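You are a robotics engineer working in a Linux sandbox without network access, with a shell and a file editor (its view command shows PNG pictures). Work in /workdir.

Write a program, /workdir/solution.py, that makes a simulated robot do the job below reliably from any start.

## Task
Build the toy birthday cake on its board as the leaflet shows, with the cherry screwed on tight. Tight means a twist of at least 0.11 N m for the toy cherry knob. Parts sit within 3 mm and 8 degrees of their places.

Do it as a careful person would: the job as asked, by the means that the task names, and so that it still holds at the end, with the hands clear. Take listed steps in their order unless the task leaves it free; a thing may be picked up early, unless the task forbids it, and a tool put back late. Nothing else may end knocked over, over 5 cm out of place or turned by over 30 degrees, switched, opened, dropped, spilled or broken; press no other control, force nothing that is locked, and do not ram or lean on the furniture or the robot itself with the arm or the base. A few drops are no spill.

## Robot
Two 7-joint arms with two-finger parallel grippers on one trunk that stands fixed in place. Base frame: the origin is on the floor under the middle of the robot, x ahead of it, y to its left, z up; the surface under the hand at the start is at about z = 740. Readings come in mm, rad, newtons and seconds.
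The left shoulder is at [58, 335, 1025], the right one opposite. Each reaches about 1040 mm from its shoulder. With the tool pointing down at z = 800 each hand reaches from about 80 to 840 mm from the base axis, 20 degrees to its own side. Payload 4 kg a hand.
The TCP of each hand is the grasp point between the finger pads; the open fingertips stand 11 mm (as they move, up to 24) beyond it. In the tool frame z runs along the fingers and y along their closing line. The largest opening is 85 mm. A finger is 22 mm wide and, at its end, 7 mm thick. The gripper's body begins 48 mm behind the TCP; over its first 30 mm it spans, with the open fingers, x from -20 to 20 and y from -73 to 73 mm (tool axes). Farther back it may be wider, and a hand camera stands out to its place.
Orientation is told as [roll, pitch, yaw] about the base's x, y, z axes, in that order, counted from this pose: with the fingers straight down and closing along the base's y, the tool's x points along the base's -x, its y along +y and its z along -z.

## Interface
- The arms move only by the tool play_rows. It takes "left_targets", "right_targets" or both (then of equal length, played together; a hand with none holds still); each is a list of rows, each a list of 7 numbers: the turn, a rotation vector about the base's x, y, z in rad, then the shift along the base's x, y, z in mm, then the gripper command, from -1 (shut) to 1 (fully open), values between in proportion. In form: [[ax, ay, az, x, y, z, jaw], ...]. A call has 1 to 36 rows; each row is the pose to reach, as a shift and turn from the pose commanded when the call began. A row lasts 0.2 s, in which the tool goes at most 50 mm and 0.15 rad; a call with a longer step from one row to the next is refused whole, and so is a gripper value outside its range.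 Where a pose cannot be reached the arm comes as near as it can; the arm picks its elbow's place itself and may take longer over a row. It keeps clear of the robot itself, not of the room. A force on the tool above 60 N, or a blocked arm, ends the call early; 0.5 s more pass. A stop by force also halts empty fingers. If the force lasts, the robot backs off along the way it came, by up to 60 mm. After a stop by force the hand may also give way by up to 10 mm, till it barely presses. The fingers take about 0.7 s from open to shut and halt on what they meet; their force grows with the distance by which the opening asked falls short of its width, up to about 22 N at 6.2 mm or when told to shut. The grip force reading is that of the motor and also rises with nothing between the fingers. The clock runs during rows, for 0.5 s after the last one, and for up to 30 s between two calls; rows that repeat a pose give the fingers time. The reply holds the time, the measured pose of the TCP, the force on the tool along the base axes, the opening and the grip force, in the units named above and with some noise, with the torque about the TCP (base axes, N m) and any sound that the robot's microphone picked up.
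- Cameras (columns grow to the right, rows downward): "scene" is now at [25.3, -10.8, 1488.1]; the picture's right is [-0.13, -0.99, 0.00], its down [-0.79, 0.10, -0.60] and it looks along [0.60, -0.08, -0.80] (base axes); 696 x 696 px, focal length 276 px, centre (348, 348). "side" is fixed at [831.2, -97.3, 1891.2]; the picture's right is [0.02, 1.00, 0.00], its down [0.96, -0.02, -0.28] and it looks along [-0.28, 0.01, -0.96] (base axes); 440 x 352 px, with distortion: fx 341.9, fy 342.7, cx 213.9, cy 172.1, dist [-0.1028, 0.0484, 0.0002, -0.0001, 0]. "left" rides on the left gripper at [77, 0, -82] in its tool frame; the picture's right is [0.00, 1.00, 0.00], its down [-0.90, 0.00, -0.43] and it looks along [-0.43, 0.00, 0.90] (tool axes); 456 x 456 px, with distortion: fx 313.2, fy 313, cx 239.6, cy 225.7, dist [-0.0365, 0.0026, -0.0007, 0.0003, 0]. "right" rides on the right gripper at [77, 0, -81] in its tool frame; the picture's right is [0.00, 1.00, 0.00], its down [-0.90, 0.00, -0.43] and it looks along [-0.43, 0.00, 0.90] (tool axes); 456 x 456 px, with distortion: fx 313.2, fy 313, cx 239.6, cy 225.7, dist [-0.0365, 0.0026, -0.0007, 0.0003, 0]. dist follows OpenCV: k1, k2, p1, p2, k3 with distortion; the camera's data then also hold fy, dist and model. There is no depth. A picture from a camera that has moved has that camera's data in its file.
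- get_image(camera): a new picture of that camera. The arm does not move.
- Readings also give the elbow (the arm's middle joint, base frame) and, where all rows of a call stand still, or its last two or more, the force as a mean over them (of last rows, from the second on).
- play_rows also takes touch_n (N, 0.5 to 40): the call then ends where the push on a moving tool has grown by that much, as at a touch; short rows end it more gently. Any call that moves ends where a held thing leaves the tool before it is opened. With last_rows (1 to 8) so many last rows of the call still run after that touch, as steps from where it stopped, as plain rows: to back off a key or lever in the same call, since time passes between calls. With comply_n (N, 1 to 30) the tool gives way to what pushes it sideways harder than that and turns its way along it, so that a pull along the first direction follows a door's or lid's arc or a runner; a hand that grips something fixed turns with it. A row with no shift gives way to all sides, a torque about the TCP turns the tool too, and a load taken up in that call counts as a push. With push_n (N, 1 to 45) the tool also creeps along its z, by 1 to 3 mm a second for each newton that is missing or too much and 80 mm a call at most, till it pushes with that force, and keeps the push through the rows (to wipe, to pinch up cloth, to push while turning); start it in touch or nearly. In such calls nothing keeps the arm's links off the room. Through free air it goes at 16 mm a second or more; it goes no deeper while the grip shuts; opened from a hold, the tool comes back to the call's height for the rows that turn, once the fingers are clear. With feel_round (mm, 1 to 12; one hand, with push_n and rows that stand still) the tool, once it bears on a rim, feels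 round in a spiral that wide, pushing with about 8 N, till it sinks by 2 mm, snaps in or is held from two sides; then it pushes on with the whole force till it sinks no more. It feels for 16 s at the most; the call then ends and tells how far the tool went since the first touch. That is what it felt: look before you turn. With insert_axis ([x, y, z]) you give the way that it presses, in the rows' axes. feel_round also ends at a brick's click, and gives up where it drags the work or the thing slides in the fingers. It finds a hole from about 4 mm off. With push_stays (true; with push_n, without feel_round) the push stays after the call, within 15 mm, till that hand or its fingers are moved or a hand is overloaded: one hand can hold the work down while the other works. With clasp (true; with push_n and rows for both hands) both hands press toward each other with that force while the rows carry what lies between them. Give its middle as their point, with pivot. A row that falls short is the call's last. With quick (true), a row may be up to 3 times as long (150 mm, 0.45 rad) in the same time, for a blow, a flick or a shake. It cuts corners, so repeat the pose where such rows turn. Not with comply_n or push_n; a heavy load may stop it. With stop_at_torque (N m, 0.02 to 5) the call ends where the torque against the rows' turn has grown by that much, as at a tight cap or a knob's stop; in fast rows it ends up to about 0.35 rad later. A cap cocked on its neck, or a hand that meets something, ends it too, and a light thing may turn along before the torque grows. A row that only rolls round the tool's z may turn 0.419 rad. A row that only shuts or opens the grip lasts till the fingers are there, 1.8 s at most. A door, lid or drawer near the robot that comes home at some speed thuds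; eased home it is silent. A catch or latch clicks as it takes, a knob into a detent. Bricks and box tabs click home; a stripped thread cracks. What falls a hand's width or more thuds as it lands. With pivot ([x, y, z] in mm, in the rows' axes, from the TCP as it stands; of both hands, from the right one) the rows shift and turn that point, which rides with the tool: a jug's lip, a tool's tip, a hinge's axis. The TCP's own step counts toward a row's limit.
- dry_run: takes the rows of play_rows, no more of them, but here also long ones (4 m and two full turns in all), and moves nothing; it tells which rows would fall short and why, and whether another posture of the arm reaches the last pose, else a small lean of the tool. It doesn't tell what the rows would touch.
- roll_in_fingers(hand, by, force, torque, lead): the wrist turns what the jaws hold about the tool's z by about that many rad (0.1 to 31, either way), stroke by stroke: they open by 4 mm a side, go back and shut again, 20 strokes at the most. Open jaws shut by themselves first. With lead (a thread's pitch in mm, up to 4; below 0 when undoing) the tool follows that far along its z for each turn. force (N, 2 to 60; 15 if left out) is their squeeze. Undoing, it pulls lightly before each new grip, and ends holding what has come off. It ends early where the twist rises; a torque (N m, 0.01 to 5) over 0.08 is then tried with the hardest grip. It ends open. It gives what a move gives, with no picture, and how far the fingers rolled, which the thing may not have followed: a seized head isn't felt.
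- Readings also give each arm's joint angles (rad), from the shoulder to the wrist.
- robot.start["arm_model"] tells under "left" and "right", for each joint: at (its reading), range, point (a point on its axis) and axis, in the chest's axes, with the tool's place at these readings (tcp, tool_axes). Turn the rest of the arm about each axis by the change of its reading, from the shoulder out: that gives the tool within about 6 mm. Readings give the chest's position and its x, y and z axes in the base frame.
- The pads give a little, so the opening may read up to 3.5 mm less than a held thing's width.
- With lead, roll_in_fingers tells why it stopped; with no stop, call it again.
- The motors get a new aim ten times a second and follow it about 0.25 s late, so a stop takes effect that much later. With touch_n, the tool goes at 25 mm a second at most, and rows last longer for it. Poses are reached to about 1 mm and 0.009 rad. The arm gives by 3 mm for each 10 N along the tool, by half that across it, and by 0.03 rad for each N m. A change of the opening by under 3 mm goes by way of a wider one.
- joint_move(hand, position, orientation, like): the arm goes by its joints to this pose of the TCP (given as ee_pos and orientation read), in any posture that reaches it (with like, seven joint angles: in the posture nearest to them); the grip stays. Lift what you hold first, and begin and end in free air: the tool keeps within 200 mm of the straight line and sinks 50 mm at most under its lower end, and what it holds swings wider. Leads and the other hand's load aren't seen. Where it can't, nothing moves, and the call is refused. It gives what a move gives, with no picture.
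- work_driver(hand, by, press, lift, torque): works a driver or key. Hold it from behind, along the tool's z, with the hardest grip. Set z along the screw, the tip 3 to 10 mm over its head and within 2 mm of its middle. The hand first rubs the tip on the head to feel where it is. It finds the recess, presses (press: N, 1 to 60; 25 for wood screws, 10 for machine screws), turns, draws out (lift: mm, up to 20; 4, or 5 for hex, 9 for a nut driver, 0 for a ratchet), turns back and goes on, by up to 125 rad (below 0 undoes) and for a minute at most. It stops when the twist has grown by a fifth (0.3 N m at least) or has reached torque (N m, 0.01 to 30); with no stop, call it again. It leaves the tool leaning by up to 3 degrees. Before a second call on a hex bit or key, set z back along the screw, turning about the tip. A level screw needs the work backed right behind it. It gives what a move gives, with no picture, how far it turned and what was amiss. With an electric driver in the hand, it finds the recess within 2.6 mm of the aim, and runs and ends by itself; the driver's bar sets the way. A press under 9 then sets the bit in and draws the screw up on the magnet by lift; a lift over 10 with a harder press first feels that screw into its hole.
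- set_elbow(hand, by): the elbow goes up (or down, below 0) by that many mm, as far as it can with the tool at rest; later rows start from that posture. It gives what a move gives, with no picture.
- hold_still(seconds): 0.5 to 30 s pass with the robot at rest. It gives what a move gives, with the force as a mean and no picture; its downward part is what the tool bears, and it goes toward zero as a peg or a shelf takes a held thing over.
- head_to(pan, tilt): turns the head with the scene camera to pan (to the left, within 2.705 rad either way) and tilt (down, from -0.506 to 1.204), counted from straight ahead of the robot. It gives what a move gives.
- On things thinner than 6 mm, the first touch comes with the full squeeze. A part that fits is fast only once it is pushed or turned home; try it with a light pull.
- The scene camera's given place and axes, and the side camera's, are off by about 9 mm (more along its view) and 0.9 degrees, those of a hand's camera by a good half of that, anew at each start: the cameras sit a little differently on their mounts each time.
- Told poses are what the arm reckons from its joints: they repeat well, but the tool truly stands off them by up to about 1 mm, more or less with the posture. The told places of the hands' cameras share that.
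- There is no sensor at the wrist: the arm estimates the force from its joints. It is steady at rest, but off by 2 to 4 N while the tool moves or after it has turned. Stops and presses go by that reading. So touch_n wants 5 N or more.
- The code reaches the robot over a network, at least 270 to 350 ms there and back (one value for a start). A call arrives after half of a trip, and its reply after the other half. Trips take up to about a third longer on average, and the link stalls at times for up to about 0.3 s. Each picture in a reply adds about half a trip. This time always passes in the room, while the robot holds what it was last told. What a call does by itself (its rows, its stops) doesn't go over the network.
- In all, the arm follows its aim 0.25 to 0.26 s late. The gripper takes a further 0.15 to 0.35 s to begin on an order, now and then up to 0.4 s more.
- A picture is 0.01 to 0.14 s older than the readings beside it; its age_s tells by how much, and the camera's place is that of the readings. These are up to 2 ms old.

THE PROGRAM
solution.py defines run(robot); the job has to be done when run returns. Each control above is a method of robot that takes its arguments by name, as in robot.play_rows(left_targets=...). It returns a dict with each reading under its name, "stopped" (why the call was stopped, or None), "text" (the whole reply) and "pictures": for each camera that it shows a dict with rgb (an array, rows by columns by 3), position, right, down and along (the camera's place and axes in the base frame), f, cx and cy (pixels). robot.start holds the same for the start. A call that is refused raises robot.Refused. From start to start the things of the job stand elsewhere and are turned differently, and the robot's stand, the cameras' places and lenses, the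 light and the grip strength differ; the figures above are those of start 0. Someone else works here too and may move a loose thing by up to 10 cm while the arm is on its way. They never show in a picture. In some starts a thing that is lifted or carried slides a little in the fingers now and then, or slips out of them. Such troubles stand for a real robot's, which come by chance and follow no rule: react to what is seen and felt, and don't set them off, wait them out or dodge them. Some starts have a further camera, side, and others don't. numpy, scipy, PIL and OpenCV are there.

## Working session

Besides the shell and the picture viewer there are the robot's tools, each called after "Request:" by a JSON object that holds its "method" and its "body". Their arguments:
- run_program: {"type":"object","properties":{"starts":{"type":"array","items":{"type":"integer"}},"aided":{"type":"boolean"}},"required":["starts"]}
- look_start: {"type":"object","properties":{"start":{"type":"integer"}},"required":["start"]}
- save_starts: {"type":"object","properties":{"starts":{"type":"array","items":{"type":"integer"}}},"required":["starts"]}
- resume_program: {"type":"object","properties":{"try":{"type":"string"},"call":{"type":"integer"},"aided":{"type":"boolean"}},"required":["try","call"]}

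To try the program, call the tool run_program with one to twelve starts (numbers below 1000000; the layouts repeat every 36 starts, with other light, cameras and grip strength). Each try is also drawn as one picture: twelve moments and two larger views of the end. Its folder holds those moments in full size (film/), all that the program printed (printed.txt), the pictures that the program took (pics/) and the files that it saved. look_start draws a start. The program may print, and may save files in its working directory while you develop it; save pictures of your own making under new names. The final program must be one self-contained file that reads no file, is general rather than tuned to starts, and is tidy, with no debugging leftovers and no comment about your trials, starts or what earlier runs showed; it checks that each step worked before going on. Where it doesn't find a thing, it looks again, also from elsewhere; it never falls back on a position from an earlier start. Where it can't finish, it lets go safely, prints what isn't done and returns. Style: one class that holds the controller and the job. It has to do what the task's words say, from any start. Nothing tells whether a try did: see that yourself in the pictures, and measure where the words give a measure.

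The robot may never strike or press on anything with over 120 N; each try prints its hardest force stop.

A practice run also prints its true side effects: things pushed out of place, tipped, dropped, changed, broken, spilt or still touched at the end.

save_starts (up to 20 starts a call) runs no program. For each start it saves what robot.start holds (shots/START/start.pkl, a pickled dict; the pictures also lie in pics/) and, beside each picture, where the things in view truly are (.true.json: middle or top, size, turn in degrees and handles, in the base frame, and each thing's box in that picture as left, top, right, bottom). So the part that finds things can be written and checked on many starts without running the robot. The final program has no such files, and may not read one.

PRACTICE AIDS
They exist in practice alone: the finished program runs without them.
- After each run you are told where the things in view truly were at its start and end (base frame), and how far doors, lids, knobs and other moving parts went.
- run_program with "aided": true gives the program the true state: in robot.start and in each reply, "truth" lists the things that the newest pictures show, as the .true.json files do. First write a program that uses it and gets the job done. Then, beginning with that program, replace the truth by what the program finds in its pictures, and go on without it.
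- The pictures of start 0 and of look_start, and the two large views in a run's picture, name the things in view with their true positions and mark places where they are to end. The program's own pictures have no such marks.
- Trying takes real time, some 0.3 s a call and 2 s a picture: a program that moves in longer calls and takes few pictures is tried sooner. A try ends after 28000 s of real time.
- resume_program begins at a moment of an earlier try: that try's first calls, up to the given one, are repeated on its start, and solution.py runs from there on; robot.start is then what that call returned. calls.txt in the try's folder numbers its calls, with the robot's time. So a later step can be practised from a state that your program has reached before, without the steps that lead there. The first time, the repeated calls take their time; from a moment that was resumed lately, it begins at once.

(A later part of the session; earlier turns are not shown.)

Request:
{"method": "run_program", "body": {"starts": [74,75,76,77,78,79,80,81,82,83,84,85]}}

```text
start 74: the program crashed; ended at 681 s after 314 calls; force stops 0; side effects: none; picture: runs/028_start74/film.png
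truly, at the start (base frame, mm): chocolate toy slice middle [379.0, -12.0, 758.0], turned 146.0 degrees; pink toy slice middle [731.0, -291.0, 758.0], turned 47.0 degrees; chocolate toy slice middle [831.0, 259.0, 758.0], turned -108.0 degrees; pink toy slice middle [404.0, -269.0, 758.0], turned 119.0 degrees; chocolate toy slice middle [505.0, 127.0, 758.0], turned 140.0 degrees; pink toy slice middle [520.0, 232.0, 758.0], turned -59.0 degrees; six-sided toy cake core middle [400.0, -150.0, 793.0], turned 69.0 degrees; toy sponge disc middle [490.0, -488.0, 747.0], turned 175.0 degrees; toy jam disc middle [517.0, -224.0, 744.0], turned -11.0 degrees; toy cream disc middle [539.0, -390.0, 744.0], turned 41.0 degrees; toy sponge disc middle [609.0, -273.0, 747.0], turned 160.0 degrees; toy icing disc middle [716.0, -386.0, 746.0], turned 80.0 degrees; toy berry middle [750.0, 414.0, 761.0], turned 12.0 degrees; toy candle middle [696.0, 270.0, 783.0], turned -89.0 degrees; toy berry middle [521.0, 353.0, 761.0], turned 20.0 degrees; toy candle middle [697.0, 190.0, 783.0], turned -89.0 degrees
truly, at the end (base frame, mm): chocolate toy slice middle [664.0, -24.0, 788.0], turned 30.0 degrees; pink toy slice middle [664.0, -76.0, 788.0], turned -30.0 degrees; chocolate toy slice middle [620.0, -101.0, 788.0], turned -90.0 degrees; pink toy slice middle [576.0, -76.0, 788.0], turned -150.0 degrees; chocolate toy slice middle [576.0, -24.0, 788.0], turned 150.0 degrees; pink toy slice middle [620.0, 1.0, 788.0], turned 90.0 degrees; six-sided toy cake core middle [620.0, -51.0, 823.0], turned 90.0 degrees; toy sponge disc middle [620.0, -51.0, 813.0], turned 172.0 degrees; toy jam disc middle [620.0, -51.0, 824.0], turned 4.0 degrees; toy cream disc middle [620.0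, -51.0, 833.0], turned 70.0 degrees; toy sponge disc middle [618.0, -121.0, 813.0], turned -173.0 degrees; toy icing disc middle [716.0, -386.0, 746.0], turned 80.0 degrees; toy berry middle [750.0, 414.0, 761.0], turned 12.0 degrees; toy candle middle [696.0, 270.0, 783.0], turned -89.0 degrees; toy berry middle [521.0, 353.0, 761.0], turned 20.0 degrees; toy candle middle [697.0, 190.0, 783.0], turned -89.0 degrees
The core slipped out of the fingers.
Looking for the core.
The sponge disc slipped out of the fingers.
Looking for the sponge disc.
The sponge disc slipped out of the fingers.
Looking for the sponge disc.
Traceback (most recent call last):
  File "solution.py", line 1770, in run
    CakeBuilder(robot).run()
    ~~~~~~~~~~~~~~~~~~~~~~^^
  File "solution.py", line 1012, in run
    self.install(self.next_part())
    ~~~~~~~~~~~~^^^^^^^^^^^^^^^^^^
  File "solution.py", line 1384, in install
    self.search(part)
    ~~~~~~~~~~~^^^^^^
  File "solution.py", line 1313, in search
    best = max(best, self.review(spot, part), key=first)
                     ~~~~~~~~~~~^^^^^^^^^^^^
  File "solution.py", line 1284, in review
    log("  NOTE review", views[0].name, *["%.2f %s lean %d |" % (f, T[:3, 3].round(1), lean_of(T) / DEG) for f, T in ranked[1:]], T is not None and int(lean_of(T) / DEG))  # dbg
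                                                                    ~^^^^^^^
TypeError: 'NoneType' object is not subscriptable

start 75: the program crashed; ended at 2165 s after 843 calls; force stops 0; side effects: none; picture: runs/028_start75/film.png
truly, at the start (base frame, mm): chocolate toy slice middle [375.0, 107.0, 758.0], turned -66.0 degrees; pink toy slice middle [317.0, -70.0, 758.0], turned -119.0 degrees; chocolate toy slice middle [475.0, 370.0, 758.0], turned -115.0 degrees; pink toy slice middle [726.0, -161.0, 758.0], turned -42.0 degrees; chocolate toy slice middle [810.0, 416.0, 758.0], turned -35.0 degrees; pink toy slice middle [816.0, 309.0, 758.0], turned -85.0 degrees; six-sided toy cake core middle [575.0, -217.0, 793.0], turned -65.0 degrees; toy sponge disc middle [494.0, -353.0, 747.0], turned -141.0 degrees; toy jam disc middle [805.0, -289.0, 744.0], turned -56.0 degrees; toy cream disc middle [596.0, -311.0, 744.0], turned 170.0 degrees; toy sponge disc middle [476.0, -110.0, 747.0], turned 9.0 degrees; toy icing disc middle [705.0, -286.0, 746.0], turned -7.0 degrees; toy berry middle [630.0, 223.0, 761.0], turned 82.0 degrees; toy candle middle [731.0, 427.0, 783.0], turned -92.0 degrees; toy berry middle [578.0, 197.0, 761.0], turned 88.0 degrees; toy candle middle [729.0, 347.0, 783.0], turned -92.0 degrees
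truly, at the end (base frame, mm): chocolate toy slice middle [664.0, 76.0, 788.0], turned 27.0 degrees; pink toy slice middle [620.0, 102.0, 788.0], turned 86.0 degrees; chocolate toy slice middle [576.0, 76.0, 788.0], turned 147.0 degrees; pink toy slice middle [665.0, 25.0, 788.0], turned -33.0 degrees; chocolate toy slice middle [620.0, -1.0, 788.0], turned -94.0 degrees; pink toy slice middle [576.0, 25.0, 788.0], turned -154.0 degrees; six-sided toy cake core middle [620.0, 51.0, 823.0], turned -32.0 degrees; toy sponge disc middle [620.0, 50.0, 845.0], turned -108.0 degrees; toy jam disc middle [620.0, 51.0, 824.0], turned -24.0 degrees; toy cream disc middle [620.0, 51.0, 833.0], turned -158.0 degrees; toy sponge disc middle [620.0, 51.0, 813.0], turned 45.0 degrees; toy icing disc middle [620.0, 51.0, 858.0], turned 25.0 degrees; toy berry middle [620.0, -3.0, 813.0], turned 45.0 degrees; toy candle middle [694.0, 197.0, 777.0], turned -115.0 degrees; toy berry middle [666.0, 77.0, 813.0], turned 58.0 degrees; toy candle middle [574.0, 25.0, 829.0], turned -123.0 degrees
The chocolate slice slipped out of the fingers.
Looking for the chocolate slice.
Looking for the pink slice.
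The pink slice slipped out of the fingers.
Looking for the pink slice.
The pink slice slipped out of the fingers.
Looking for the pink slice.
The pink slice slipped out of the fingers.
Looking for the pink slice.
The berry slipped out of the fingers.
Looking for the berry.
Looking for the berry.
The candle slipped out of the fingers.
Looking for the candle.
Traceback (most recent call last):
  File "solution.py", line 1770, in run
    CakeBuilder(robot).run()
    ~~~~~~~~~~~~~~~~~~~~~~^^
  File "solution.py", line 1012, in run
    self.install(self.next_part())
    ~~~~~~~~~~~~^^^^^^^^^^^^^^^^^^
  File "solution.py", line 1384, in install
    self.search(part)
    ~~~~~~~~~~~^^^^^^
  File "solution.py", line 1313, in search
    best = max(best, self.review(spot, part), key=first)
                     ~~~~~~~~~~~^^^^^^^^^^^^
  File "solution.py", line 1284, in review
    log("  NOTE review", views[0].name, *["%.2f %s lean %d |" % (f, T[:3, 3].round(1), lean_of(T) / DEG) for f, T in ranked[1:]], T is not None and int(lean_of(T) / DEG))  # dbg
                                                                    ~^^^^^^^
TypeError: 'NoneType' object is not subscriptable

start 76: the program ran to its end; ended at 1420 s after 543 calls; force stops 0; side effects: none; picture: runs/028_start76/film.png
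truly, at the start (base frame, mm): chocolate toy slice middle [456.0, 240.0, 758.0], turned 80.0 degrees; pink toy slice middle [418.0, -19.0, 758.0], turned 169.0 degrees; chocolate toy slice middle [542.0, 290.0, 758.0], turned 1.0 degrees; pink toy slice middle [557.0, -150.0, 758.0], turned -109.0 degrees; chocolate toy slice middle [634.0, 248.0, 758.0], turned 149.0 degrees; pink toy slice middle [496.0, 390.0, 758.0], turned -89.0 degrees; six-sided toy cake core middle [493.0, -451.0, 793.0], turned -67.0 degrees; toy sponge disc middle [591.0, -311.0, 747.0], turned -8.0 degrees; toy jam disc middle [346.0, -190.0, 744.0], turned 124.0 degrees; toy cream disc middle [789.0, -334.0, 744.0], turned 96.0 degrees; toy sponge disc middle [692.0, -130.0, 747.0], turned -45.0 degrees; toy icing disc middle [832.0, -238.0, 746.0], turned 144.0 degrees; toy berry middle [791.0, 214.0, 761.0], turned 169.0 degrees; toy candle middle [718.0, 384.0, 783.0], turned -89.0 degrees; toy berry middle [660.0, 438.0, 761.0], turned -117.0 degrees; toy candle middle [720.0, 304.0, 783.0], turned -89.0 degrees
truly, at the end (base frame, mm): chocolate toy slice middle [576.0, 76.0, 788.0], turned 147.0 degrees; pink toy slice middle [620.0, 101.0, 788.0], turned 87.0 degrees; chocolate toy slice middle [665.0, 76.0, 788.0], turned 28.0 degrees; pink toy slice middle [576.0, 24.0, 788.0], turned -153.0 degrees; chocolate toy slice middle [620.0, -1.0, 788.0], turned -93.0 degrees; pink toy slice middle [665.0, 24.0, 788.0], turned -32.0 degrees; six-sided toy cake core middle [620.0, 50.0, 823.0], turned -31.0 degrees; toy sponge disc middle [620.0, 50.0, 813.0], turned 50.0 degrees; toy jam disc middle [620.0, 50.0, 824.0], turned 167.0 degrees; toy cream disc middle [620.0,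 50.0, 833.0], turned 139.0 degrees; toy sponge disc middle [620.0, 50.0, 845.0], turned -24.0 degrees; toy icing disc middle [620.0, 50.0, 858.0], turned 179.0 degrees; toy berry middle [620.0, -3.0, 813.0], turned -147.0 degrees; toy candle middle [575.0, 24.0, 829.0], turned -119.0 degrees; toy berry middle [574.0, 77.0, 813.0], turned -118.0 degrees; toy candle middle [621.0, 103.0, 829.0], turned -103.0 degrees
The berry slipped out of the fingers.
Looking for the berry.
The berry slipped out of the fingers.
Looking for the berry.
The cake is built and the cherry is tight.

start 77: the program ran to its end; ended at 1366 s after 520 calls; force stops 0; side effects: none; picture: runs/028_start77/film.png
truly, at the start (base frame, mm): chocolate toy slice middle [418.0, -4.0, 758.0], turned -114.0 degrees; pink toy slice middle [416.0, -118.0, 758.0], turned 67.0 degrees; chocolate toy slice middle [604.0, 256.0, 758.0], turned 8.0 degrees; pink toy slice middle [492.0, -231.0, 758.0], turned 64.0 degrees; chocolate toy slice middle [615.0, 115.0, 758.0], turned 102.0 degrees; pink toy slice middle [394.0, 112.0, 758.0], turned -84.0 degrees; six-sided toy cake core middle [459.0, -332.0, 793.0], turned -9.0 degrees; toy sponge disc middle [713.0, -366.0, 747.0], turned 87.0 degrees; toy jam disc middle [647.0, -247.0, 744.0], turned -176.0 degrees; toy cream disc middle [899.0, -415.0, 744.0], turned 158.0 degrees; toy sponge disc middle [758.0, -239.0, 747.0], turned -32.0 degrees; toy icing disc middle [758.0, -540.0, 746.0], turned -177.0 degrees; toy berry middle [643.0, 208.0, 751.0], turned -45.0 degrees; toy candle middle [725.0, 285.0, 783.0], turned -90.0 degrees; toy berry middle [775.0, 104.0, 761.0], turned 132.0 degrees; toy candle middle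 [725.0, 205.0, 783.0], turned -90.0 degrees
truly, at the end (base frame, mm): chocolate toy slice middle [664.0, -25.0, 788.0], turned 28.0 degrees; pink toy slice middle [620.0, 2.0, 788.0], turned 87.0 degrees; chocolate toy slice middle [620.0, -101.0, 788.0], turned -93.0 degrees; pink toy slice middle [575.0, -75.0, 788.0], turned -153.0 degrees; chocolate toy slice middle [576.0, -25.0, 788.0], turned 148.0 degrees; pink toy slice middle [664.0, -75.0, 788.0], turned -32.0 degrees; six-sided toy cake core middle [620.0, -50.0, 823.0], turned 30.0 degrees; toy sponge disc middle [620.0, -49.0, 845.0], turned 121.0 degrees; toy jam disc middle [620.0, -49.0, 824.0], turned -158.0 degrees; toy cream disc middle [620.0, -50.0, 833.0], turned -138.0 degrees; toy sponge disc middle [620.0, -50.0, 813.0], turned -14.0 degrees; toy icing disc middle [620.0, -49.0, 858.0], turned -129.0 degrees; toy berry middle [620.0, -102.0, 813.0], turned -53.0 degrees; toy candle middle [574.0, -76.0, 829.0], turned -128.0 degrees; toy berry middle [666.0, -24.0, 813.0], turned 54.0 degrees; toy candle middle [666.0, -76.0, 829.0], turned -120.0 degrees
The berry slipped out of the fingers.
Looking for the berry.
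The cake is built and the cherry is tight.

start 78: the program crashed; ended at 582 s after 268 calls; force stops 0; side effects: none; picture: runs/028_start78/film.png
truly, at the start (base frame, mm): chocolate toy slice middle [601.0, 239.0, 758.0], turned 58.0 degrees; pink toy slice middle [393.0, -61.0, 758.0], turned 85.0 degrees; chocolate toy slice middle [543.0, 365.0, 758.0], turned -112.0 degrees; pink toy slice middle [693.0, -415.0, 758.0], turned 103.0 degrees; chocolate toy slice middle [445.0, 83.0, 758.0], turned -113.0 degrees; pink toy slice middle [468.0, 253.0, 758.0], turned -24.0 degrees; six-sided toy cake core middle [340.0, -227.0, 793.0], turned 5.0 degrees; toy sponge disc middle [532.0, -165.0, 747.0], turned -120.0 degrees; toy jam disc middle [695.0, -315.0, 744.0], turned -101.0 degrees; toy cream disc middle [648.0, -215.0, 744.0], turned 153.0 degrees; toy sponge disc middle [834.0, -304.0, 747.0], turned 54.0 degrees; toy icing disc middle [528.0, -309.0, 746.0], turned -42.0 degrees; toy berry middle [631.0, 317.0, 761.0], turned 70.0 degrees; toy candle middle [725.0, 385.0, 783.0], turned -90.0 degrees; toy berry middle [702.0, 546.0, 761.0], turned -159.0 degrees; toy candle middle [725.0, 305.0, 783.0], turned -90.0 degrees
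truly, at the end (base frame, mm): chocolate toy slice middle [620.0, -2.0, 788.0], turned -90.0 degrees; pink toy slice middle [620.0, 101.0, 788.0], turned 90.0 degrees; chocolate toy slice middle [576.0, 75.0, 788.0], turned 151.0 degrees; pink toy slice middle [664.0, 24.0, 788.0], turned -30.0 degrees; chocolate toy slice middle [664.0, 76.0, 788.0], turned 30.0 degrees; pink toy slice middle [575.0, 24.0, 788.0], turned -149.0 degrees; six-sided toy cake core middle [621.0, 49.0, 823.0], turned 30.0 degrees; toy sponge disc middle [532.0, -165.0, 747.0], turned -120.0 degrees; toy jam disc middle [673.0, -202.0, 753.0], turned -83.0 degrees; toy cream disc middle [648.0, -215.0, 744.0], turned 153.0 degrees; toy sponge disc middle [621.0, 49.0, 813.0], turned 85.0 degrees; toy icing disc middle [528.0, -309.0, 746.0], turned -42.0 degrees; toy berry middle [631.0, 317.0, 761.0], turned 70.0 degrees; toy candle middle [725.0, 385.0, 783.0], turned -90.0 degrees; toy berry middle [702.0, 546.0, 761.0], turned -159.0 degrees; toy candle middle [725.0, 305.0, 783.0], turned -90.0 degrees
The jam disc slipped out of the fingers.
Looking for the jam disc.
Traceback (most recent call last):
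  File "solution.py", line 1770, in run
    CakeBuilder(robot).run()
    ~~~~~~~~~~~~~~~~~~~~~~^^
  File "solution.py", line 1012, in run
    self.install(self.next_part())
    ~~~~~~~~~~~~^^^^^^^^^^^^^^^^^^
  File "solution.py", line 1384, in install
    self.search(part)
    ~~~~~~~~~~~^^^^^^
  File "solution.py", line 1313, in search
    best = max(best, self.review(spot, part), key=first)
                     ~~~~~~~~~~~^^^^^^^^^^^^
  File "solution.py", line 1284, in review
    log("  NOTE review", views[0].name, *["%.2f %s lean %d |" % (f, T[:3, 3].round(1), lean_of(T) / DEG) for f, T in ranked[1:]], T is not None and int(lean_of(T) / DEG))  # dbg
                                                                    ~^^^^^^^
TypeError: 'NoneType' object is not subscriptable

start 79: the program crashed; ended at 1170 s after 453 calls; force stops 0; side effects: none; picture: runs/028_start79/film.png
truly, at the start (base frame, mm): chocolate toy slice middle [499.0, 143.0, 758.0], turned -47.0 degrees; pink toy slice middle [553.0, -340.0, 758.0], turned -19.0 degrees; chocolate toy slice middle [642.0, 231.0, 758.0], turned -162.0 degrees; pink toy slice middle [322.0, -327.0, 758.0], turned -103.0 degrees; chocolate toy slice middle [630.0, 89.0, 758.0], turned 67.0 degrees; pink toy slice middle [401.0, -79.0, 758.0], turned 3.0 degrees; six-sided toy cake core middle [424.0, -545.0, 793.0], turned -61.0 degrees; toy sponge disc middle [555.0, -485.0, 747.0], turned -99.0 degrees; toy jam disc middle [907.0, -415.0, 744.0], turned -166.0 degrees; toy cream disc middle [455.0, -198.0, 744.0], turned 78.0 degrees; toy sponge disc middle [649.0, -322.0, 747.0], turned 167.0 degrees; toy icing disc middle [691.0, -461.0, 746.0], turned -69.0 degrees; toy berry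 middle [539.0, 295.0, 761.0], turned -141.0 degrees; toy candle middle [725.0, 235.0, 783.0], turned -90.0 degrees; toy berry middle [786.0, 352.0, 761.0], turned 138.0 degrees; toy candle middle [725.0, 155.0, 783.0], turned -90.0 degrees
truly, at the end (base frame, mm): chocolate toy slice middle [664.0, -74.0, 788.0], turned 28.0 degrees; pink toy slice middle [664.0, -126.0, 788.0], turned -32.0 degrees; chocolate toy slice middle [620.0, -151.0, 788.0], turned -93.0 degrees; pink toy slice middle [575.0, -125.0, 788.0], turned -153.0 degrees; chocolate toy slice middle [575.0, -74.0, 788.0], turned 146.0 degrees; pink toy slice middle [620.0, -48.0, 788.0], turned 87.0 degrees; six-sided toy cake core middle [620.0, -99.0, 823.0], turned -31.0 degrees; toy sponge disc middle [620.0, -99.0, 813.0], turned -31.0 degrees; toy jam disc middle [620.0, -99.0, 824.0], turned -165.0 degrees; toy cream disc middle [620.0, -99.0, 833.0], turned 88.0 degrees; toy sponge disc middle [620.0, -99.0, 845.0], turned -170.0 degrees; toy icing disc middle [620.0, -99.0, 858.0], turned -20.0 degrees; toy berry middle [666.0, -73.0, 813.0], turned -157.0 degrees; toy candle middle [725.0, 235.0, 783.0], turned -90.0 degrees; toy berry middle [574.0, -73.0, 813.0], turned 100.0 degrees; toy candle middle [725.0, 155.0, 783.0], turned -90.0 degrees
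The chocolate slice slipped out of the fingers.
Looking for the chocolate slice.
The icing disc slipped out of the fingers.
Looking for the icing disc.
The berry slipped out of the fingers.
Looking for the berry.
Traceback (most recent call last):
  File "solution.py", line 1770, in run
    CakeBuilder(robot).run()
    ~~~~~~~~~~~~~~~~~~~~~~^^
  File "solution.py", line 1012, in run
    self.install(self.next_part())
    ~~~~~~~~~~~~^^^^^^^^^^^^^^^^^^
  File "solution.py", line 1384, in install
    self.search(part)
    ~~~~~~~~~~~^^^^^^
  File "solution.py", line 1313, in search
    best = max(best, self.review(spot, part), key=first)
                     ~~~~~~~~~~~^^^^^^^^^^^^
  File "solution.py", line 1284, in review
    log("  NOTE review", views[0].name, *["%.2f %s lean %d |" % (f, T[:3, 3].round(1), lean_of(T) / DEG) for f, T in ranked[1:]], T is not None and int(lean_of(T) / DEG))  # dbg
                                                                    ~^^^^^^^
TypeError: 'NoneType' object is not subscriptable

start 80: the program ran to its end; ended at 1639 s after 639 calls; force stops 0; side effects: none; picture: runs/028_start80/film.png
truly, at the start (base frame, mm): chocolate toy slice middle [505.0, 266.0, 758.0], turned 14.0 degrees; pink toy slice middle [399.0, -47.0, 758.0], turned -131.0 degrees; chocolate toy slice middle [416.0, 130.0, 758.0], turned 164.0 degrees; pink toy slice middle [472.0, -284.0, 758.0], turned 148.0 degrees; chocolate toy slice middle [600.0, 222.0, 758.0], turned 117.0 degrees; pink toy slice middle [625.0, 395.0, 758.0], turned 53.0 degrees; six-sided toy cake core middle [346.0, -334.0, 793.0], turned -80.0 degrees; toy sponge disc middle [595.0, -226.0, 747.0], turned -90.0 degrees; toy jam disc middle [575.0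, -351.0, 744.0], turned -109.0 degrees; toy cream disc middle [542.0, -122.0, 744.0], turned 117.0 degrees; toy sponge disc middle [742.0, -132.0, 747.0], turned 165.0 degrees; toy icing disc middle [775.0, -276.0, 746.0], turned 128.0 degrees; toy berry middle [876.0, 300.0, 761.0], turned 2.0 degrees; toy candle middle [737.0, 392.0, 783.0], turned -94.0 degrees; toy berry middle [585.0, 507.0, 761.0], turned 136.0 degrees; toy candle middle [731.0, 312.0, 783.0], turned -94.0 degrees
truly, at the end (base frame, mm): chocolate toy slice middle [620.0, -1.0, 788.0], turned -94.0 degrees; pink toy slice middle [575.0, 24.0, 788.0], turned -153.0 degrees; chocolate toy slice middle [665.0, 75.0, 788.0], turned 27.0 degrees; pink toy slice middle [664.0, 24.0, 788.0], turned -33.0 degrees; chocolate toy slice middle [575.0, 76.0, 788.0], turned 147.0 degrees; pink toy slice middle [620.0, 101.0, 788.0], turned 87.0 degrees; six-sided toy cake core middle [620.0, 49.0, 823.0], turned -32.0 degrees; toy sponge disc middle [620.0, 49.0, 813.0], turned -35.0 degrees; toy jam disc middle [620.0, 49.0, 824.0], turned -83.0 degrees; toy cream disc middle [620.0, 49.0, 833.0], turned 135.0 degrees; toy sponge disc middle [620.0, 49.0, 845.0], turned -177.0 degrees; toy icing disc middle [620.0, 49.0, 858.0], turned 175.0 degrees; toy berry middle [666.0, 76.0, 813.0], turned -111.0 degrees; toy candle middle [620.0, 103.0, 829.0], turned -125.0 degrees; toy berry middle [620.0, -3.0, 813.0], turned 91.0 degrees; toy candle middle [574.0, 23.0, 829.0], turned -125.0 degrees
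The chocolate slice slipped out of the fingers.
Looking for the chocolate slice.
Looking for the jam disc.
The sponge disc slipped out of the fingers.
Looking for the sponge disc.
The icing disc slipped out of the fingers.
Looking for the icing disc.
The berry slipped out of the fingers.
Looking for the berry.
The cake is built and the cherry is tight.

start 81: the program ran to its end; ended at 1311 s after 520 calls; force stops 0; side effects: none; picture: runs/028_start81/film.png
truly, at the start (base frame, mm): chocolate toy slice middle [389.0, -131.0, 758.0], turned 31.0 degrees; pink toy slice middle [501.0, -306.0, 758.0], turned 139.0 degrees; chocolate toy slice middle [458.0, 125.0, 758.0], turned -29.0 degrees; pink toy slice middle [718.0, -277.0, 758.0], turned 164.0 degrees; chocolate toy slice middle [388.0, 3.0, 758.0], turned -57.0 degrees; pink toy slice middle [470.0, 243.0, 758.0], turned 76.0 degrees; six-sided toy cake core middle [346.0, -319.0, 793.0], turned -86.0 degrees; toy sponge disc middle [615.0, -288.0, 747.0], turned 103.0 degrees; toy jam disc middle [656.0, -521.0, 744.0], turned 114.0 degrees; toy cream disc middle [683.0, -417.0, 744.0], turned 35.0 degrees; toy sponge disc middle [872.0, -351.0, 747.0], turned 145.0 degrees; toy icing disc middle [325.0, -422.0, 746.0], turned 161.0 degrees; toy berry middle [843.0, 255.0, 761.0], turned 55.0 degrees; toy candle middle [673.0, 236.0, 783.0], turned -96.0 degrees; toy berry middle [549.0, 222.0, 761.0], turned 116.0 degrees; toy candle middle [665.0, 157.0, 783.0], turned -96.0 degrees
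truly, at the end (base frame, mm): chocolate toy slice middle [620.0, -151.0, 788.0], turned -93.0 degrees; pink toy slice middle [576.0, -125.0, 788.0], turned -153.0 degrees; chocolate toy slice middle [576.0, -74.0, 788.0], turned 147.0 degrees; pink toy slice middle [665.0, -126.0, 788.0], turned -33.0 degrees; chocolate toy slice middle [665.0, -75.0, 788.0], turned 27.0 degrees; pink toy slice middle [620.0, -49.0, 788.0], turned 87.0 degrees; six-sided toy cake core middle [620.0, -100.0, 823.0], turned -91.0 degrees; toy sponge disc middle [621.0, -100.0, 813.0], turned 139.0 degrees; toy jam disc middle [621.0, -100.0, 824.0], turned 156.0 degrees; toy cream disc middle [621.0, -100.0, 833.0], turned 70.0 degrees; toy sponge disc middle [621.0, -100.0, 845.0], turned 173.0 degrees; toy icing disc middle [620.0, -100.0, 858.0], turned -148.0 degrees; toy berry middle [620.0, -154.0, 813.0], turned 123.0 degrees; toy candle middle [574.0, -126.0, 829.0], turned -126.0 degrees; toy berry middle [666.0, -74.0, 813.0], turned -101.0 degrees; toy candle middle [621.0, -46.0, 829.0], turned -110.0 degrees
The pink slice slipped out of the fingers.
Looking for the pink slice.
The berry slipped out of the fingers.
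Looking for the berry.
The cake is built and the cherry is tight.

start 82: the program crashed; ended at 872 s after 367 calls; force stops 0; side effects: none; picture: runs/028_start82/film.png
truly, at the start (base frame, mm): chocolate toy slice middle [901.0, 224.0, 758.0], turned -17.0 degrees; pink toy slice middle [521.0, -326.0, 758.0], turned 48.0 degrees; chocolate toy slice middle [543.0, 179.0, 758.0], turned 110.0 degrees; pink toy slice middle [450.0, -455.0, 758.0], turned -129.0 degrees; chocolate toy slice middle [445.0, 29.0, 758.0], turned -11.0 degrees; pink toy slice middle [550.0, 282.0, 758.0], turned 2.0 degrees; six-sided toy cake core middle [704.0, -541.0, 793.0], turned -47.0 degrees; toy sponge disc middle [596.0, -225.0, 747.0], turned 50.0 degrees; toy jam disc middle [569.0, -434.0, 744.0], turned -100.0 degrees; toy cream disc middle [794.0, -401.0, 744.0], turned 71.0 degrees; toy sponge disc middle [694.0, -399.0, 747.0], turned -90.0 degrees; toy icing disc middle [709.0, -242.0, 746.0], turned -14.0 degrees; toy berry middle [866.0, 373.0, 761.0], turned 103.0 degrees; toy candle middle [725.0, 285.0, 783.0], turned -90.0 degrees; toy berry middle [370.0, 166.0, 761.0], turned -31.0 degrees; toy candle middle [725.0, 205.0, 783.0], turned -90.0 degrees
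truly, at the end (base frame, mm): chocolate toy slice middle [620.0, -101.0, 788.0], turned -90.0 degrees; pink toy slice middle [620.0, 2.0, 788.0], turned 90.0 degrees; chocolate toy slice middle [575.0, -24.0, 788.0], turned 149.0 degrees; pink toy slice middle [665.0, -76.0, 788.0], turned -30.0 degrees; chocolate toy slice middle [665.0, -24.0, 788.0], turned 30.0 degrees; pink toy slice middle [576.0, -75.0, 788.0], turned -149.0 degrees; six-sided toy cake core middle [621.0, -50.0, 823.0], turned -30.0 degrees; toy sponge disc middle [621.0, -50.0, 845.0], turned 65.0 degrees; toy jam disc middle [621.0, -50.0, 824.0], turned -64.0 degrees; toy cream disc middle [621.0, -50.0, 833.0], turned 101.0 degrees; toy sponge disc middle [621.0, -50.0, 813.0], turned -59.0 degrees; toy icing disc middle [621.0, -50.0, 858.0], turned 1.0 degrees; toy berry middle [866.0, 373.0, 761.0], turned 103.0 degrees; toy candle middle [725.0, 285.0, 783.0], turned -90.0 degrees; toy berry middle [370.0, 166.0, 761.0], turned -31.0 degrees; toy candle middle [725.0, 205.0, 783.0], turned -90.0 degrees
The chocolate slice slipped out of the fingers.
Looking for the chocolate slice.
The chocolate slice slipped out of the fingers.
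Looking for the chocolate slice.
The cherry slipped out of the fingers.
Looking for the cherry.
Traceback (most recent call last):
  File "solution.py", line 1770, in run
    CakeBuilder(robot).run()
    ~~~~~~~~~~~~~~~~~~~~~~^^
  File "solution.py", line 1012, in run
    self.install(self.next_part())
    ~~~~~~~~~~~~^^^^^^^^^^^^^^^^^^
  File "solution.py", line 1384, in install
    self.search(part)
    ~~~~~~~~~~~^^^^^^
  File "solution.py", line 1313, in search
    best = max(best, self.review(spot, part), key=first)
                     ~~~~~~~~~~~^^^^^^^^^^^^
  File "solution.py", line 1284, in review
    log("  NOTE review", views[0].name, *["%.2f %s lean %d |" % (f, T[:3, 3].round(1), lean_of(T) / DEG) for f, T in ranked[1:]], T is not None and int(lean_of(T) / DEG))  # dbg
                                                                    ~^^^^^^^
TypeError: 'NoneType' object is not subscriptable

start 83: the program crashed; ended at 1509 s after 603 calls; force stops 0; side effects: cake top2 on the floor; picture: runs/028_start83/film.png
truly, at the start (base frame, mm): chocolate toy slice middle [583.0, 125.0, 758.0], turned 68.0 degrees; pink toy slice middle [403.0, -72.0, 758.0], turned -165.0 degrees; chocolate toy slice middle [618.0, 232.0, 758.0], turned 81.0 degrees; pink toy slice middle [609.0, -561.0, 758.0], turned -92.0 degrees; chocolate toy slice middle [611.0, 348.0, 758.0], turned 179.0 degrees; pink toy slice middle [372.0, 229.0, 758.0], turned 136.0 degrees; six-sided toy cake core middle [619.0, -224.0, 793.0], turned -170.0 degrees; toy sponge disc middle [560.0, -368.0, 747.0], turned -82.0 degrees; toy jam disc middle [387.0, -301.0, 744.0], turned 156.0 degrees; toy cream disc middle [371.0, -422.0, 744.0], turned 91.0 degrees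; toy sponge disc middle [699.0, -294.0, 747.0], turned -86.0 degrees; toy icing disc middle [698.0, -422.0, 746.0], turned 142.0 degrees; toy berry middle [764.0, 25.0, 761.0], turned -11.0 degrees; toy candle middle [717.0, 272.0, 783.0], turned -87.0 degrees; toy berry middle [479.0, 204.0, 761.0], turned -174.0 degrees; toy candle middle [721.0, 192.0, 783.0], turned -87.0 degrees
truly, at the end (base frame, mm): chocolate toy slice middle [576.0, -24.0, 788.0], turned 147.0 degrees; pink toy slice middle [620.0, 2.0, 788.0], turned 86.0 degrees; chocolate toy slice middle [620.0, -101.0, 788.0], turned -93.0 degrees; pink toy slice middle [576.0, -75.0, 788.0], turned -153.0 degrees; chocolate toy slice middle [665.0, -24.0, 788.0], turned 27.0 degrees; pink toy slice middle [665.0, -75.0, 788.0], turned -32.0 degrees; six-sided toy cake core middle [620.0, -50.0, 823.0], turned -151.0 degrees; toy sponge disc middle [620.0, -50.0, 845.0], turned -42.0 degrees; toy jam disc middle [620.0, -50.0, 824.0], turned -169.0 degrees; toy cream disc middle [620.0, -50.0, 833.0], turned 133.0 degrees; toy sponge disc middle [620.0, -49.0, 813.0], turned -51.0 degrees; toy icing disc middle [620.0, -50.0, 858.0], turned -176.0 degrees; toy berry middle [667.0, -22.0, 813.0], turned -85.0 degrees; toy candle middle [717.0, 272.0, 783.0], turned -87.0 degrees; toy berry middle [641.0, 1006.0, 12.0], turned -34.0 degrees; toy candle middle [721.0, 192.0, 783.0], turned -87.0 degrees
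The sponge disc slipped out of the fingers.
Looking for the sponge disc.
The cherry slipped out of the fingers.
Looking for the cherry.
Looking for the cherry.
Looking for the cherry.
Looking for the cherry.
Looking for the berry.
Traceback (most recent call last):
  File "solution.py", line 1770, in run
    CakeBuilder(robot).run()
    ~~~~~~~~~~~~~~~~~~~~~~^^
  File "solution.py", line 1012, in run
    self.install(self.next_part())
    ~~~~~~~~~~~~^^^^^^^^^^^^^^^^^^
  File "solution.py", line 1384, in install
    self.search(part)
    ~~~~~~~~~~~^^^^^^
  File "solution.py", line 1313, in search
    best = max(best, self.review(spot, part), key=first)
                     ~~~~~~~~~~~^^^^^^^^^^^^
  File "solution.py", line 1284, in review
    log("  NOTE review", views[0].name, *["%.2f %s lean %d |" % (f, T[:3, 3].round(1), lean_of(T) / DEG) for f, T in ranked[1:]], T is not None and int(lean_of(T) / DEG))  # dbg
                                                                    ~^^^^^^^
TypeError: 'NoneType' object is not subscriptable

start 84: the program crashed; ended at 691 s after 308 calls; force stops 0; side effects: none; picture: runs/028_start84/film.png
truly, at the start (base frame, mm): chocolate toy slice middle [653.0, 385.0, 758.0], turned -92.0 degrees; pink toy slice middle [554.0, -237.0, 758.0], turned -59.0 degrees; chocolate toy slice middle [819.0, 409.0, 758.0], turned 102.0 degrees; pink toy slice middle [363.0, -132.0, 758.0], turned -40.0 degrees; chocolate toy slice middle [641.0, 259.0, 758.0], turned 15.0 degrees; pink toy slice middle [429.0, 309.0, 758.0], turned -38.0 degrees; six-sided toy cake core middle [488.0, -375.0, 793.0], turned 35.0 degrees; toy sponge disc middle [891.0, -297.0, 747.0], turned -9.0 degrees; toy jam disc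 middle [557.0, -468.0, 744.0], turned 100.0 degrees; toy cream disc middle [758.0, -229.0, 744.0], turned -72.0 degrees; toy sponge disc middle [788.0, -371.0, 747.0], turned -133.0 degrees; toy icing disc middle [703.0, -516.0, 746.0], turned -77.0 degrees; toy berry middle [450.0, 149.0, 761.0], turned -177.0 degrees; toy candle middle [775.0, 270.0, 783.0], turned -95.0 degrees; toy berry middle [774.0, 13.0, 761.0], turned 163.0 degrees; toy candle middle [767.0, 190.0, 783.0], turned -95.0 degrees
truly, at the end (base frame, mm): chocolate toy slice middle [664.0, -24.0, 788.0], turned 30.0 degrees; pink toy slice middle [620.0, 1.0, 788.0], turned 90.0 degrees; chocolate toy slice middle [576.0, -24.0, 788.0], turned 151.0 degrees; pink toy slice middle [575.0, -76.0, 788.0], turned -150.0 degrees; chocolate toy slice middle [620.0, -101.0, 788.0], turned -90.0 degrees; pink toy slice middle [665.0, -76.0, 788.0], turned -30.0 degrees; six-sided toy cake core middle [621.0, -50.0, 823.0], turned 90.0 degrees; toy sponge disc middle [620.0, -49.0, 813.0], turned 20.0 degrees; toy jam disc middle [621.0, -49.0, 824.0], turned 145.0 degrees; toy cream disc middle [621.0, -49.0, 833.0], turned -58.0 degrees; toy sponge disc middle [621.0, -50.0, 845.0], turned -105.0 degrees; toy icing disc middle [621.0, -49.0, 858.0], turned -32.0 degrees; toy berry middle [450.0, 149.0, 761.0], turned -177.0 degrees; toy candle middle [775.0, 270.0, 783.0], turned -95.0 degrees; toy berry middle [774.0, 13.0, 761.0], turned 163.0 degrees; toy candle middle [767.0, 190.0, 783.0], turned -95.0 degrees
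The cherry slipped out of the fingers.
Looking for the cherry.
Traceback (most recent call last):
  File "solution.py", line 1770, in run
    CakeBuilder(robot).run()
    ~~~~~~~~~~~~~~~~~~~~~~^^
  File "solution.py", line 1012, in run
    self.install(self.next_part())
    ~~~~~~~~~~~~^^^^^^^^^^^^^^^^^^
  File "solution.py", line 1384, in install
    self.search(part)
    ~~~~~~~~~~~^^^^^^
  File "solution.py", line 1313, in search
    best = max(best, self.review(spot, part), key=first)
                     ~~~~~~~~~~~^^^^^^^^^^^^
  File "solution.py", line 1284, in review
    log("  NOTE review", views[0].name, *["%.2f %s lean %d |" % (f, T[:3, 3].round(1), lean_of(T) / DEG) for f, T in ranked[1:]], T is not None and int(lean_of(T) / DEG))  # dbg
                                                                    ~^^^^^^^
TypeError: 'NoneType' object is not subscriptable

start 85: the program ran to its end; ended at 1589 s after 608 calls; force stops 0; side effects: none; picture: runs/028_start85/film.png
truly, at the start (base frame, mm): chocolate toy slice middle [498.0, -196.0, 758.0], turned -80.0 degrees; pink toy slice middle [630.0, -184.0, 758.0], turned -100.0 degrees; chocolate toy slice middle [643.0, 461.0, 758.0], turned -73.0 degrees; pink toy slice middle [585.0, -298.0, 758.0], turned 93.0 degrees; chocolate toy slice middle [451.0, 121.0, 758.0], turned 16.0 degrees; pink toy slice middle [642.0, 297.0, 758.0], turned 29.0 degrees; six-sided toy cake core middle [468.0, -5.0, 793.0], turned 81.0 degrees; toy sponge disc middle [756.0, -457.0, 747.0], turned -10.0 degrees; toy jam disc middle [693.0, -332.0, 744.0], turned 129.0 degrees; toy cream disc middle [903.0, -355.0, 744.0], turned 104.0 degrees; toy sponge disc middle [479.0, -363.0,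 747.0], turned -69.0 degrees; toy icing disc middle [745.0, -228.0, 746.0], turned -12.0 degrees; toy berry middle [562.0, 214.0, 761.0], turned 75.0 degrees; toy candle middle [747.0, 380.0, 783.0], turned -88.0 degrees; toy berry middle [585.0, 157.0, 761.0], turned -9.0 degrees; toy candle middle [749.0, 300.0, 783.0], turned -88.0 degrees
truly, at the end (base frame, mm): chocolate toy slice middle [626.0, 26.0, 788.0], turned 147.0 degrees; pink toy slice middle [670.0, 51.0, 788.0], turned 87.0 degrees; chocolate toy slice middle [714.0, 25.0, 788.0], turned 27.0 degrees; pink toy slice middle [714.0, -25.0, 788.0], turned -32.0 degrees; chocolate toy slice middle [670.0, -51.0, 788.0], turned -93.0 degrees; pink toy slice middle [626.0, -25.0, 788.0], turned -153.0 degrees; six-sided toy cake core middle [670.0, 0.0, 823.0], turned 89.0 degrees; toy sponge disc middle [671.0, 0.0, 813.0], turned 11.0 degrees; toy jam disc middle [671.0, 0.0, 824.0], turned 161.0 degrees; toy cream disc middle [670.0, 0.0, 833.0], turned 143.0 degrees; toy sponge disc middle [671.0, -1.0, 845.0], turned 8.0 degrees; toy icing disc middle [671.0, -1.0, 858.0], turned 12.0 degrees; toy berry middle [624.0, 27.0, 813.0], turned 60.0 degrees; toy candle middle [625.0, -26.0, 829.0], turned -118.0 degrees; toy berry middle [716.0, 26.0, 813.0], turned 38.0 degrees; toy candle middle [671.0, 53.0, 829.0], turned -118.0 degrees
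Looking for the sponge disc.
The berry slipped out of the fingers.
Looking for the berry.
The candle slipped out of the fingers.
Looking for the candle.
The cake is built and the cherry is tight.
```

```bash
cd /workdir && ls && wc -l src/*.py dbg.py && cat drops.json
```

```text
ba.py
ba2.py
ba3.py
ba4.py
base.py
build.sh
calls.sh
cmpcal.py
cs.py
dbg.py
dev.py
drops.json
drops.off
e1.py
ed.py
ev.sh
exp1.py
exp2.py
exp3.py
exphead.py
geo.py
grid.py
last.py
m.py
mont.py
old
pics
pinstat.py
refine.py
resume.txt
runs
seg.sh
shots
snags.py
solution.py
src
start0
stats.py
summ.py
t.py
t1.py
t2.py
t3.py
tcal.py
tcal2.py
tdet.py
tflip.py
tplan.py
v
  346 src/a_geo.py
  514 src/b_vision.py
  129 src/c_plan.py
  781 src/d_job.py
   66 dbg.py
 1836 total
{"p": [0.08,0.08,0.08,0.1,0.1,0.1,0.2,0.1,0.1,0.1,0.1,0.1,0.35,0.25,0.25,0.25,0.2,0.2,0.2], "r": [20, 280]}
```

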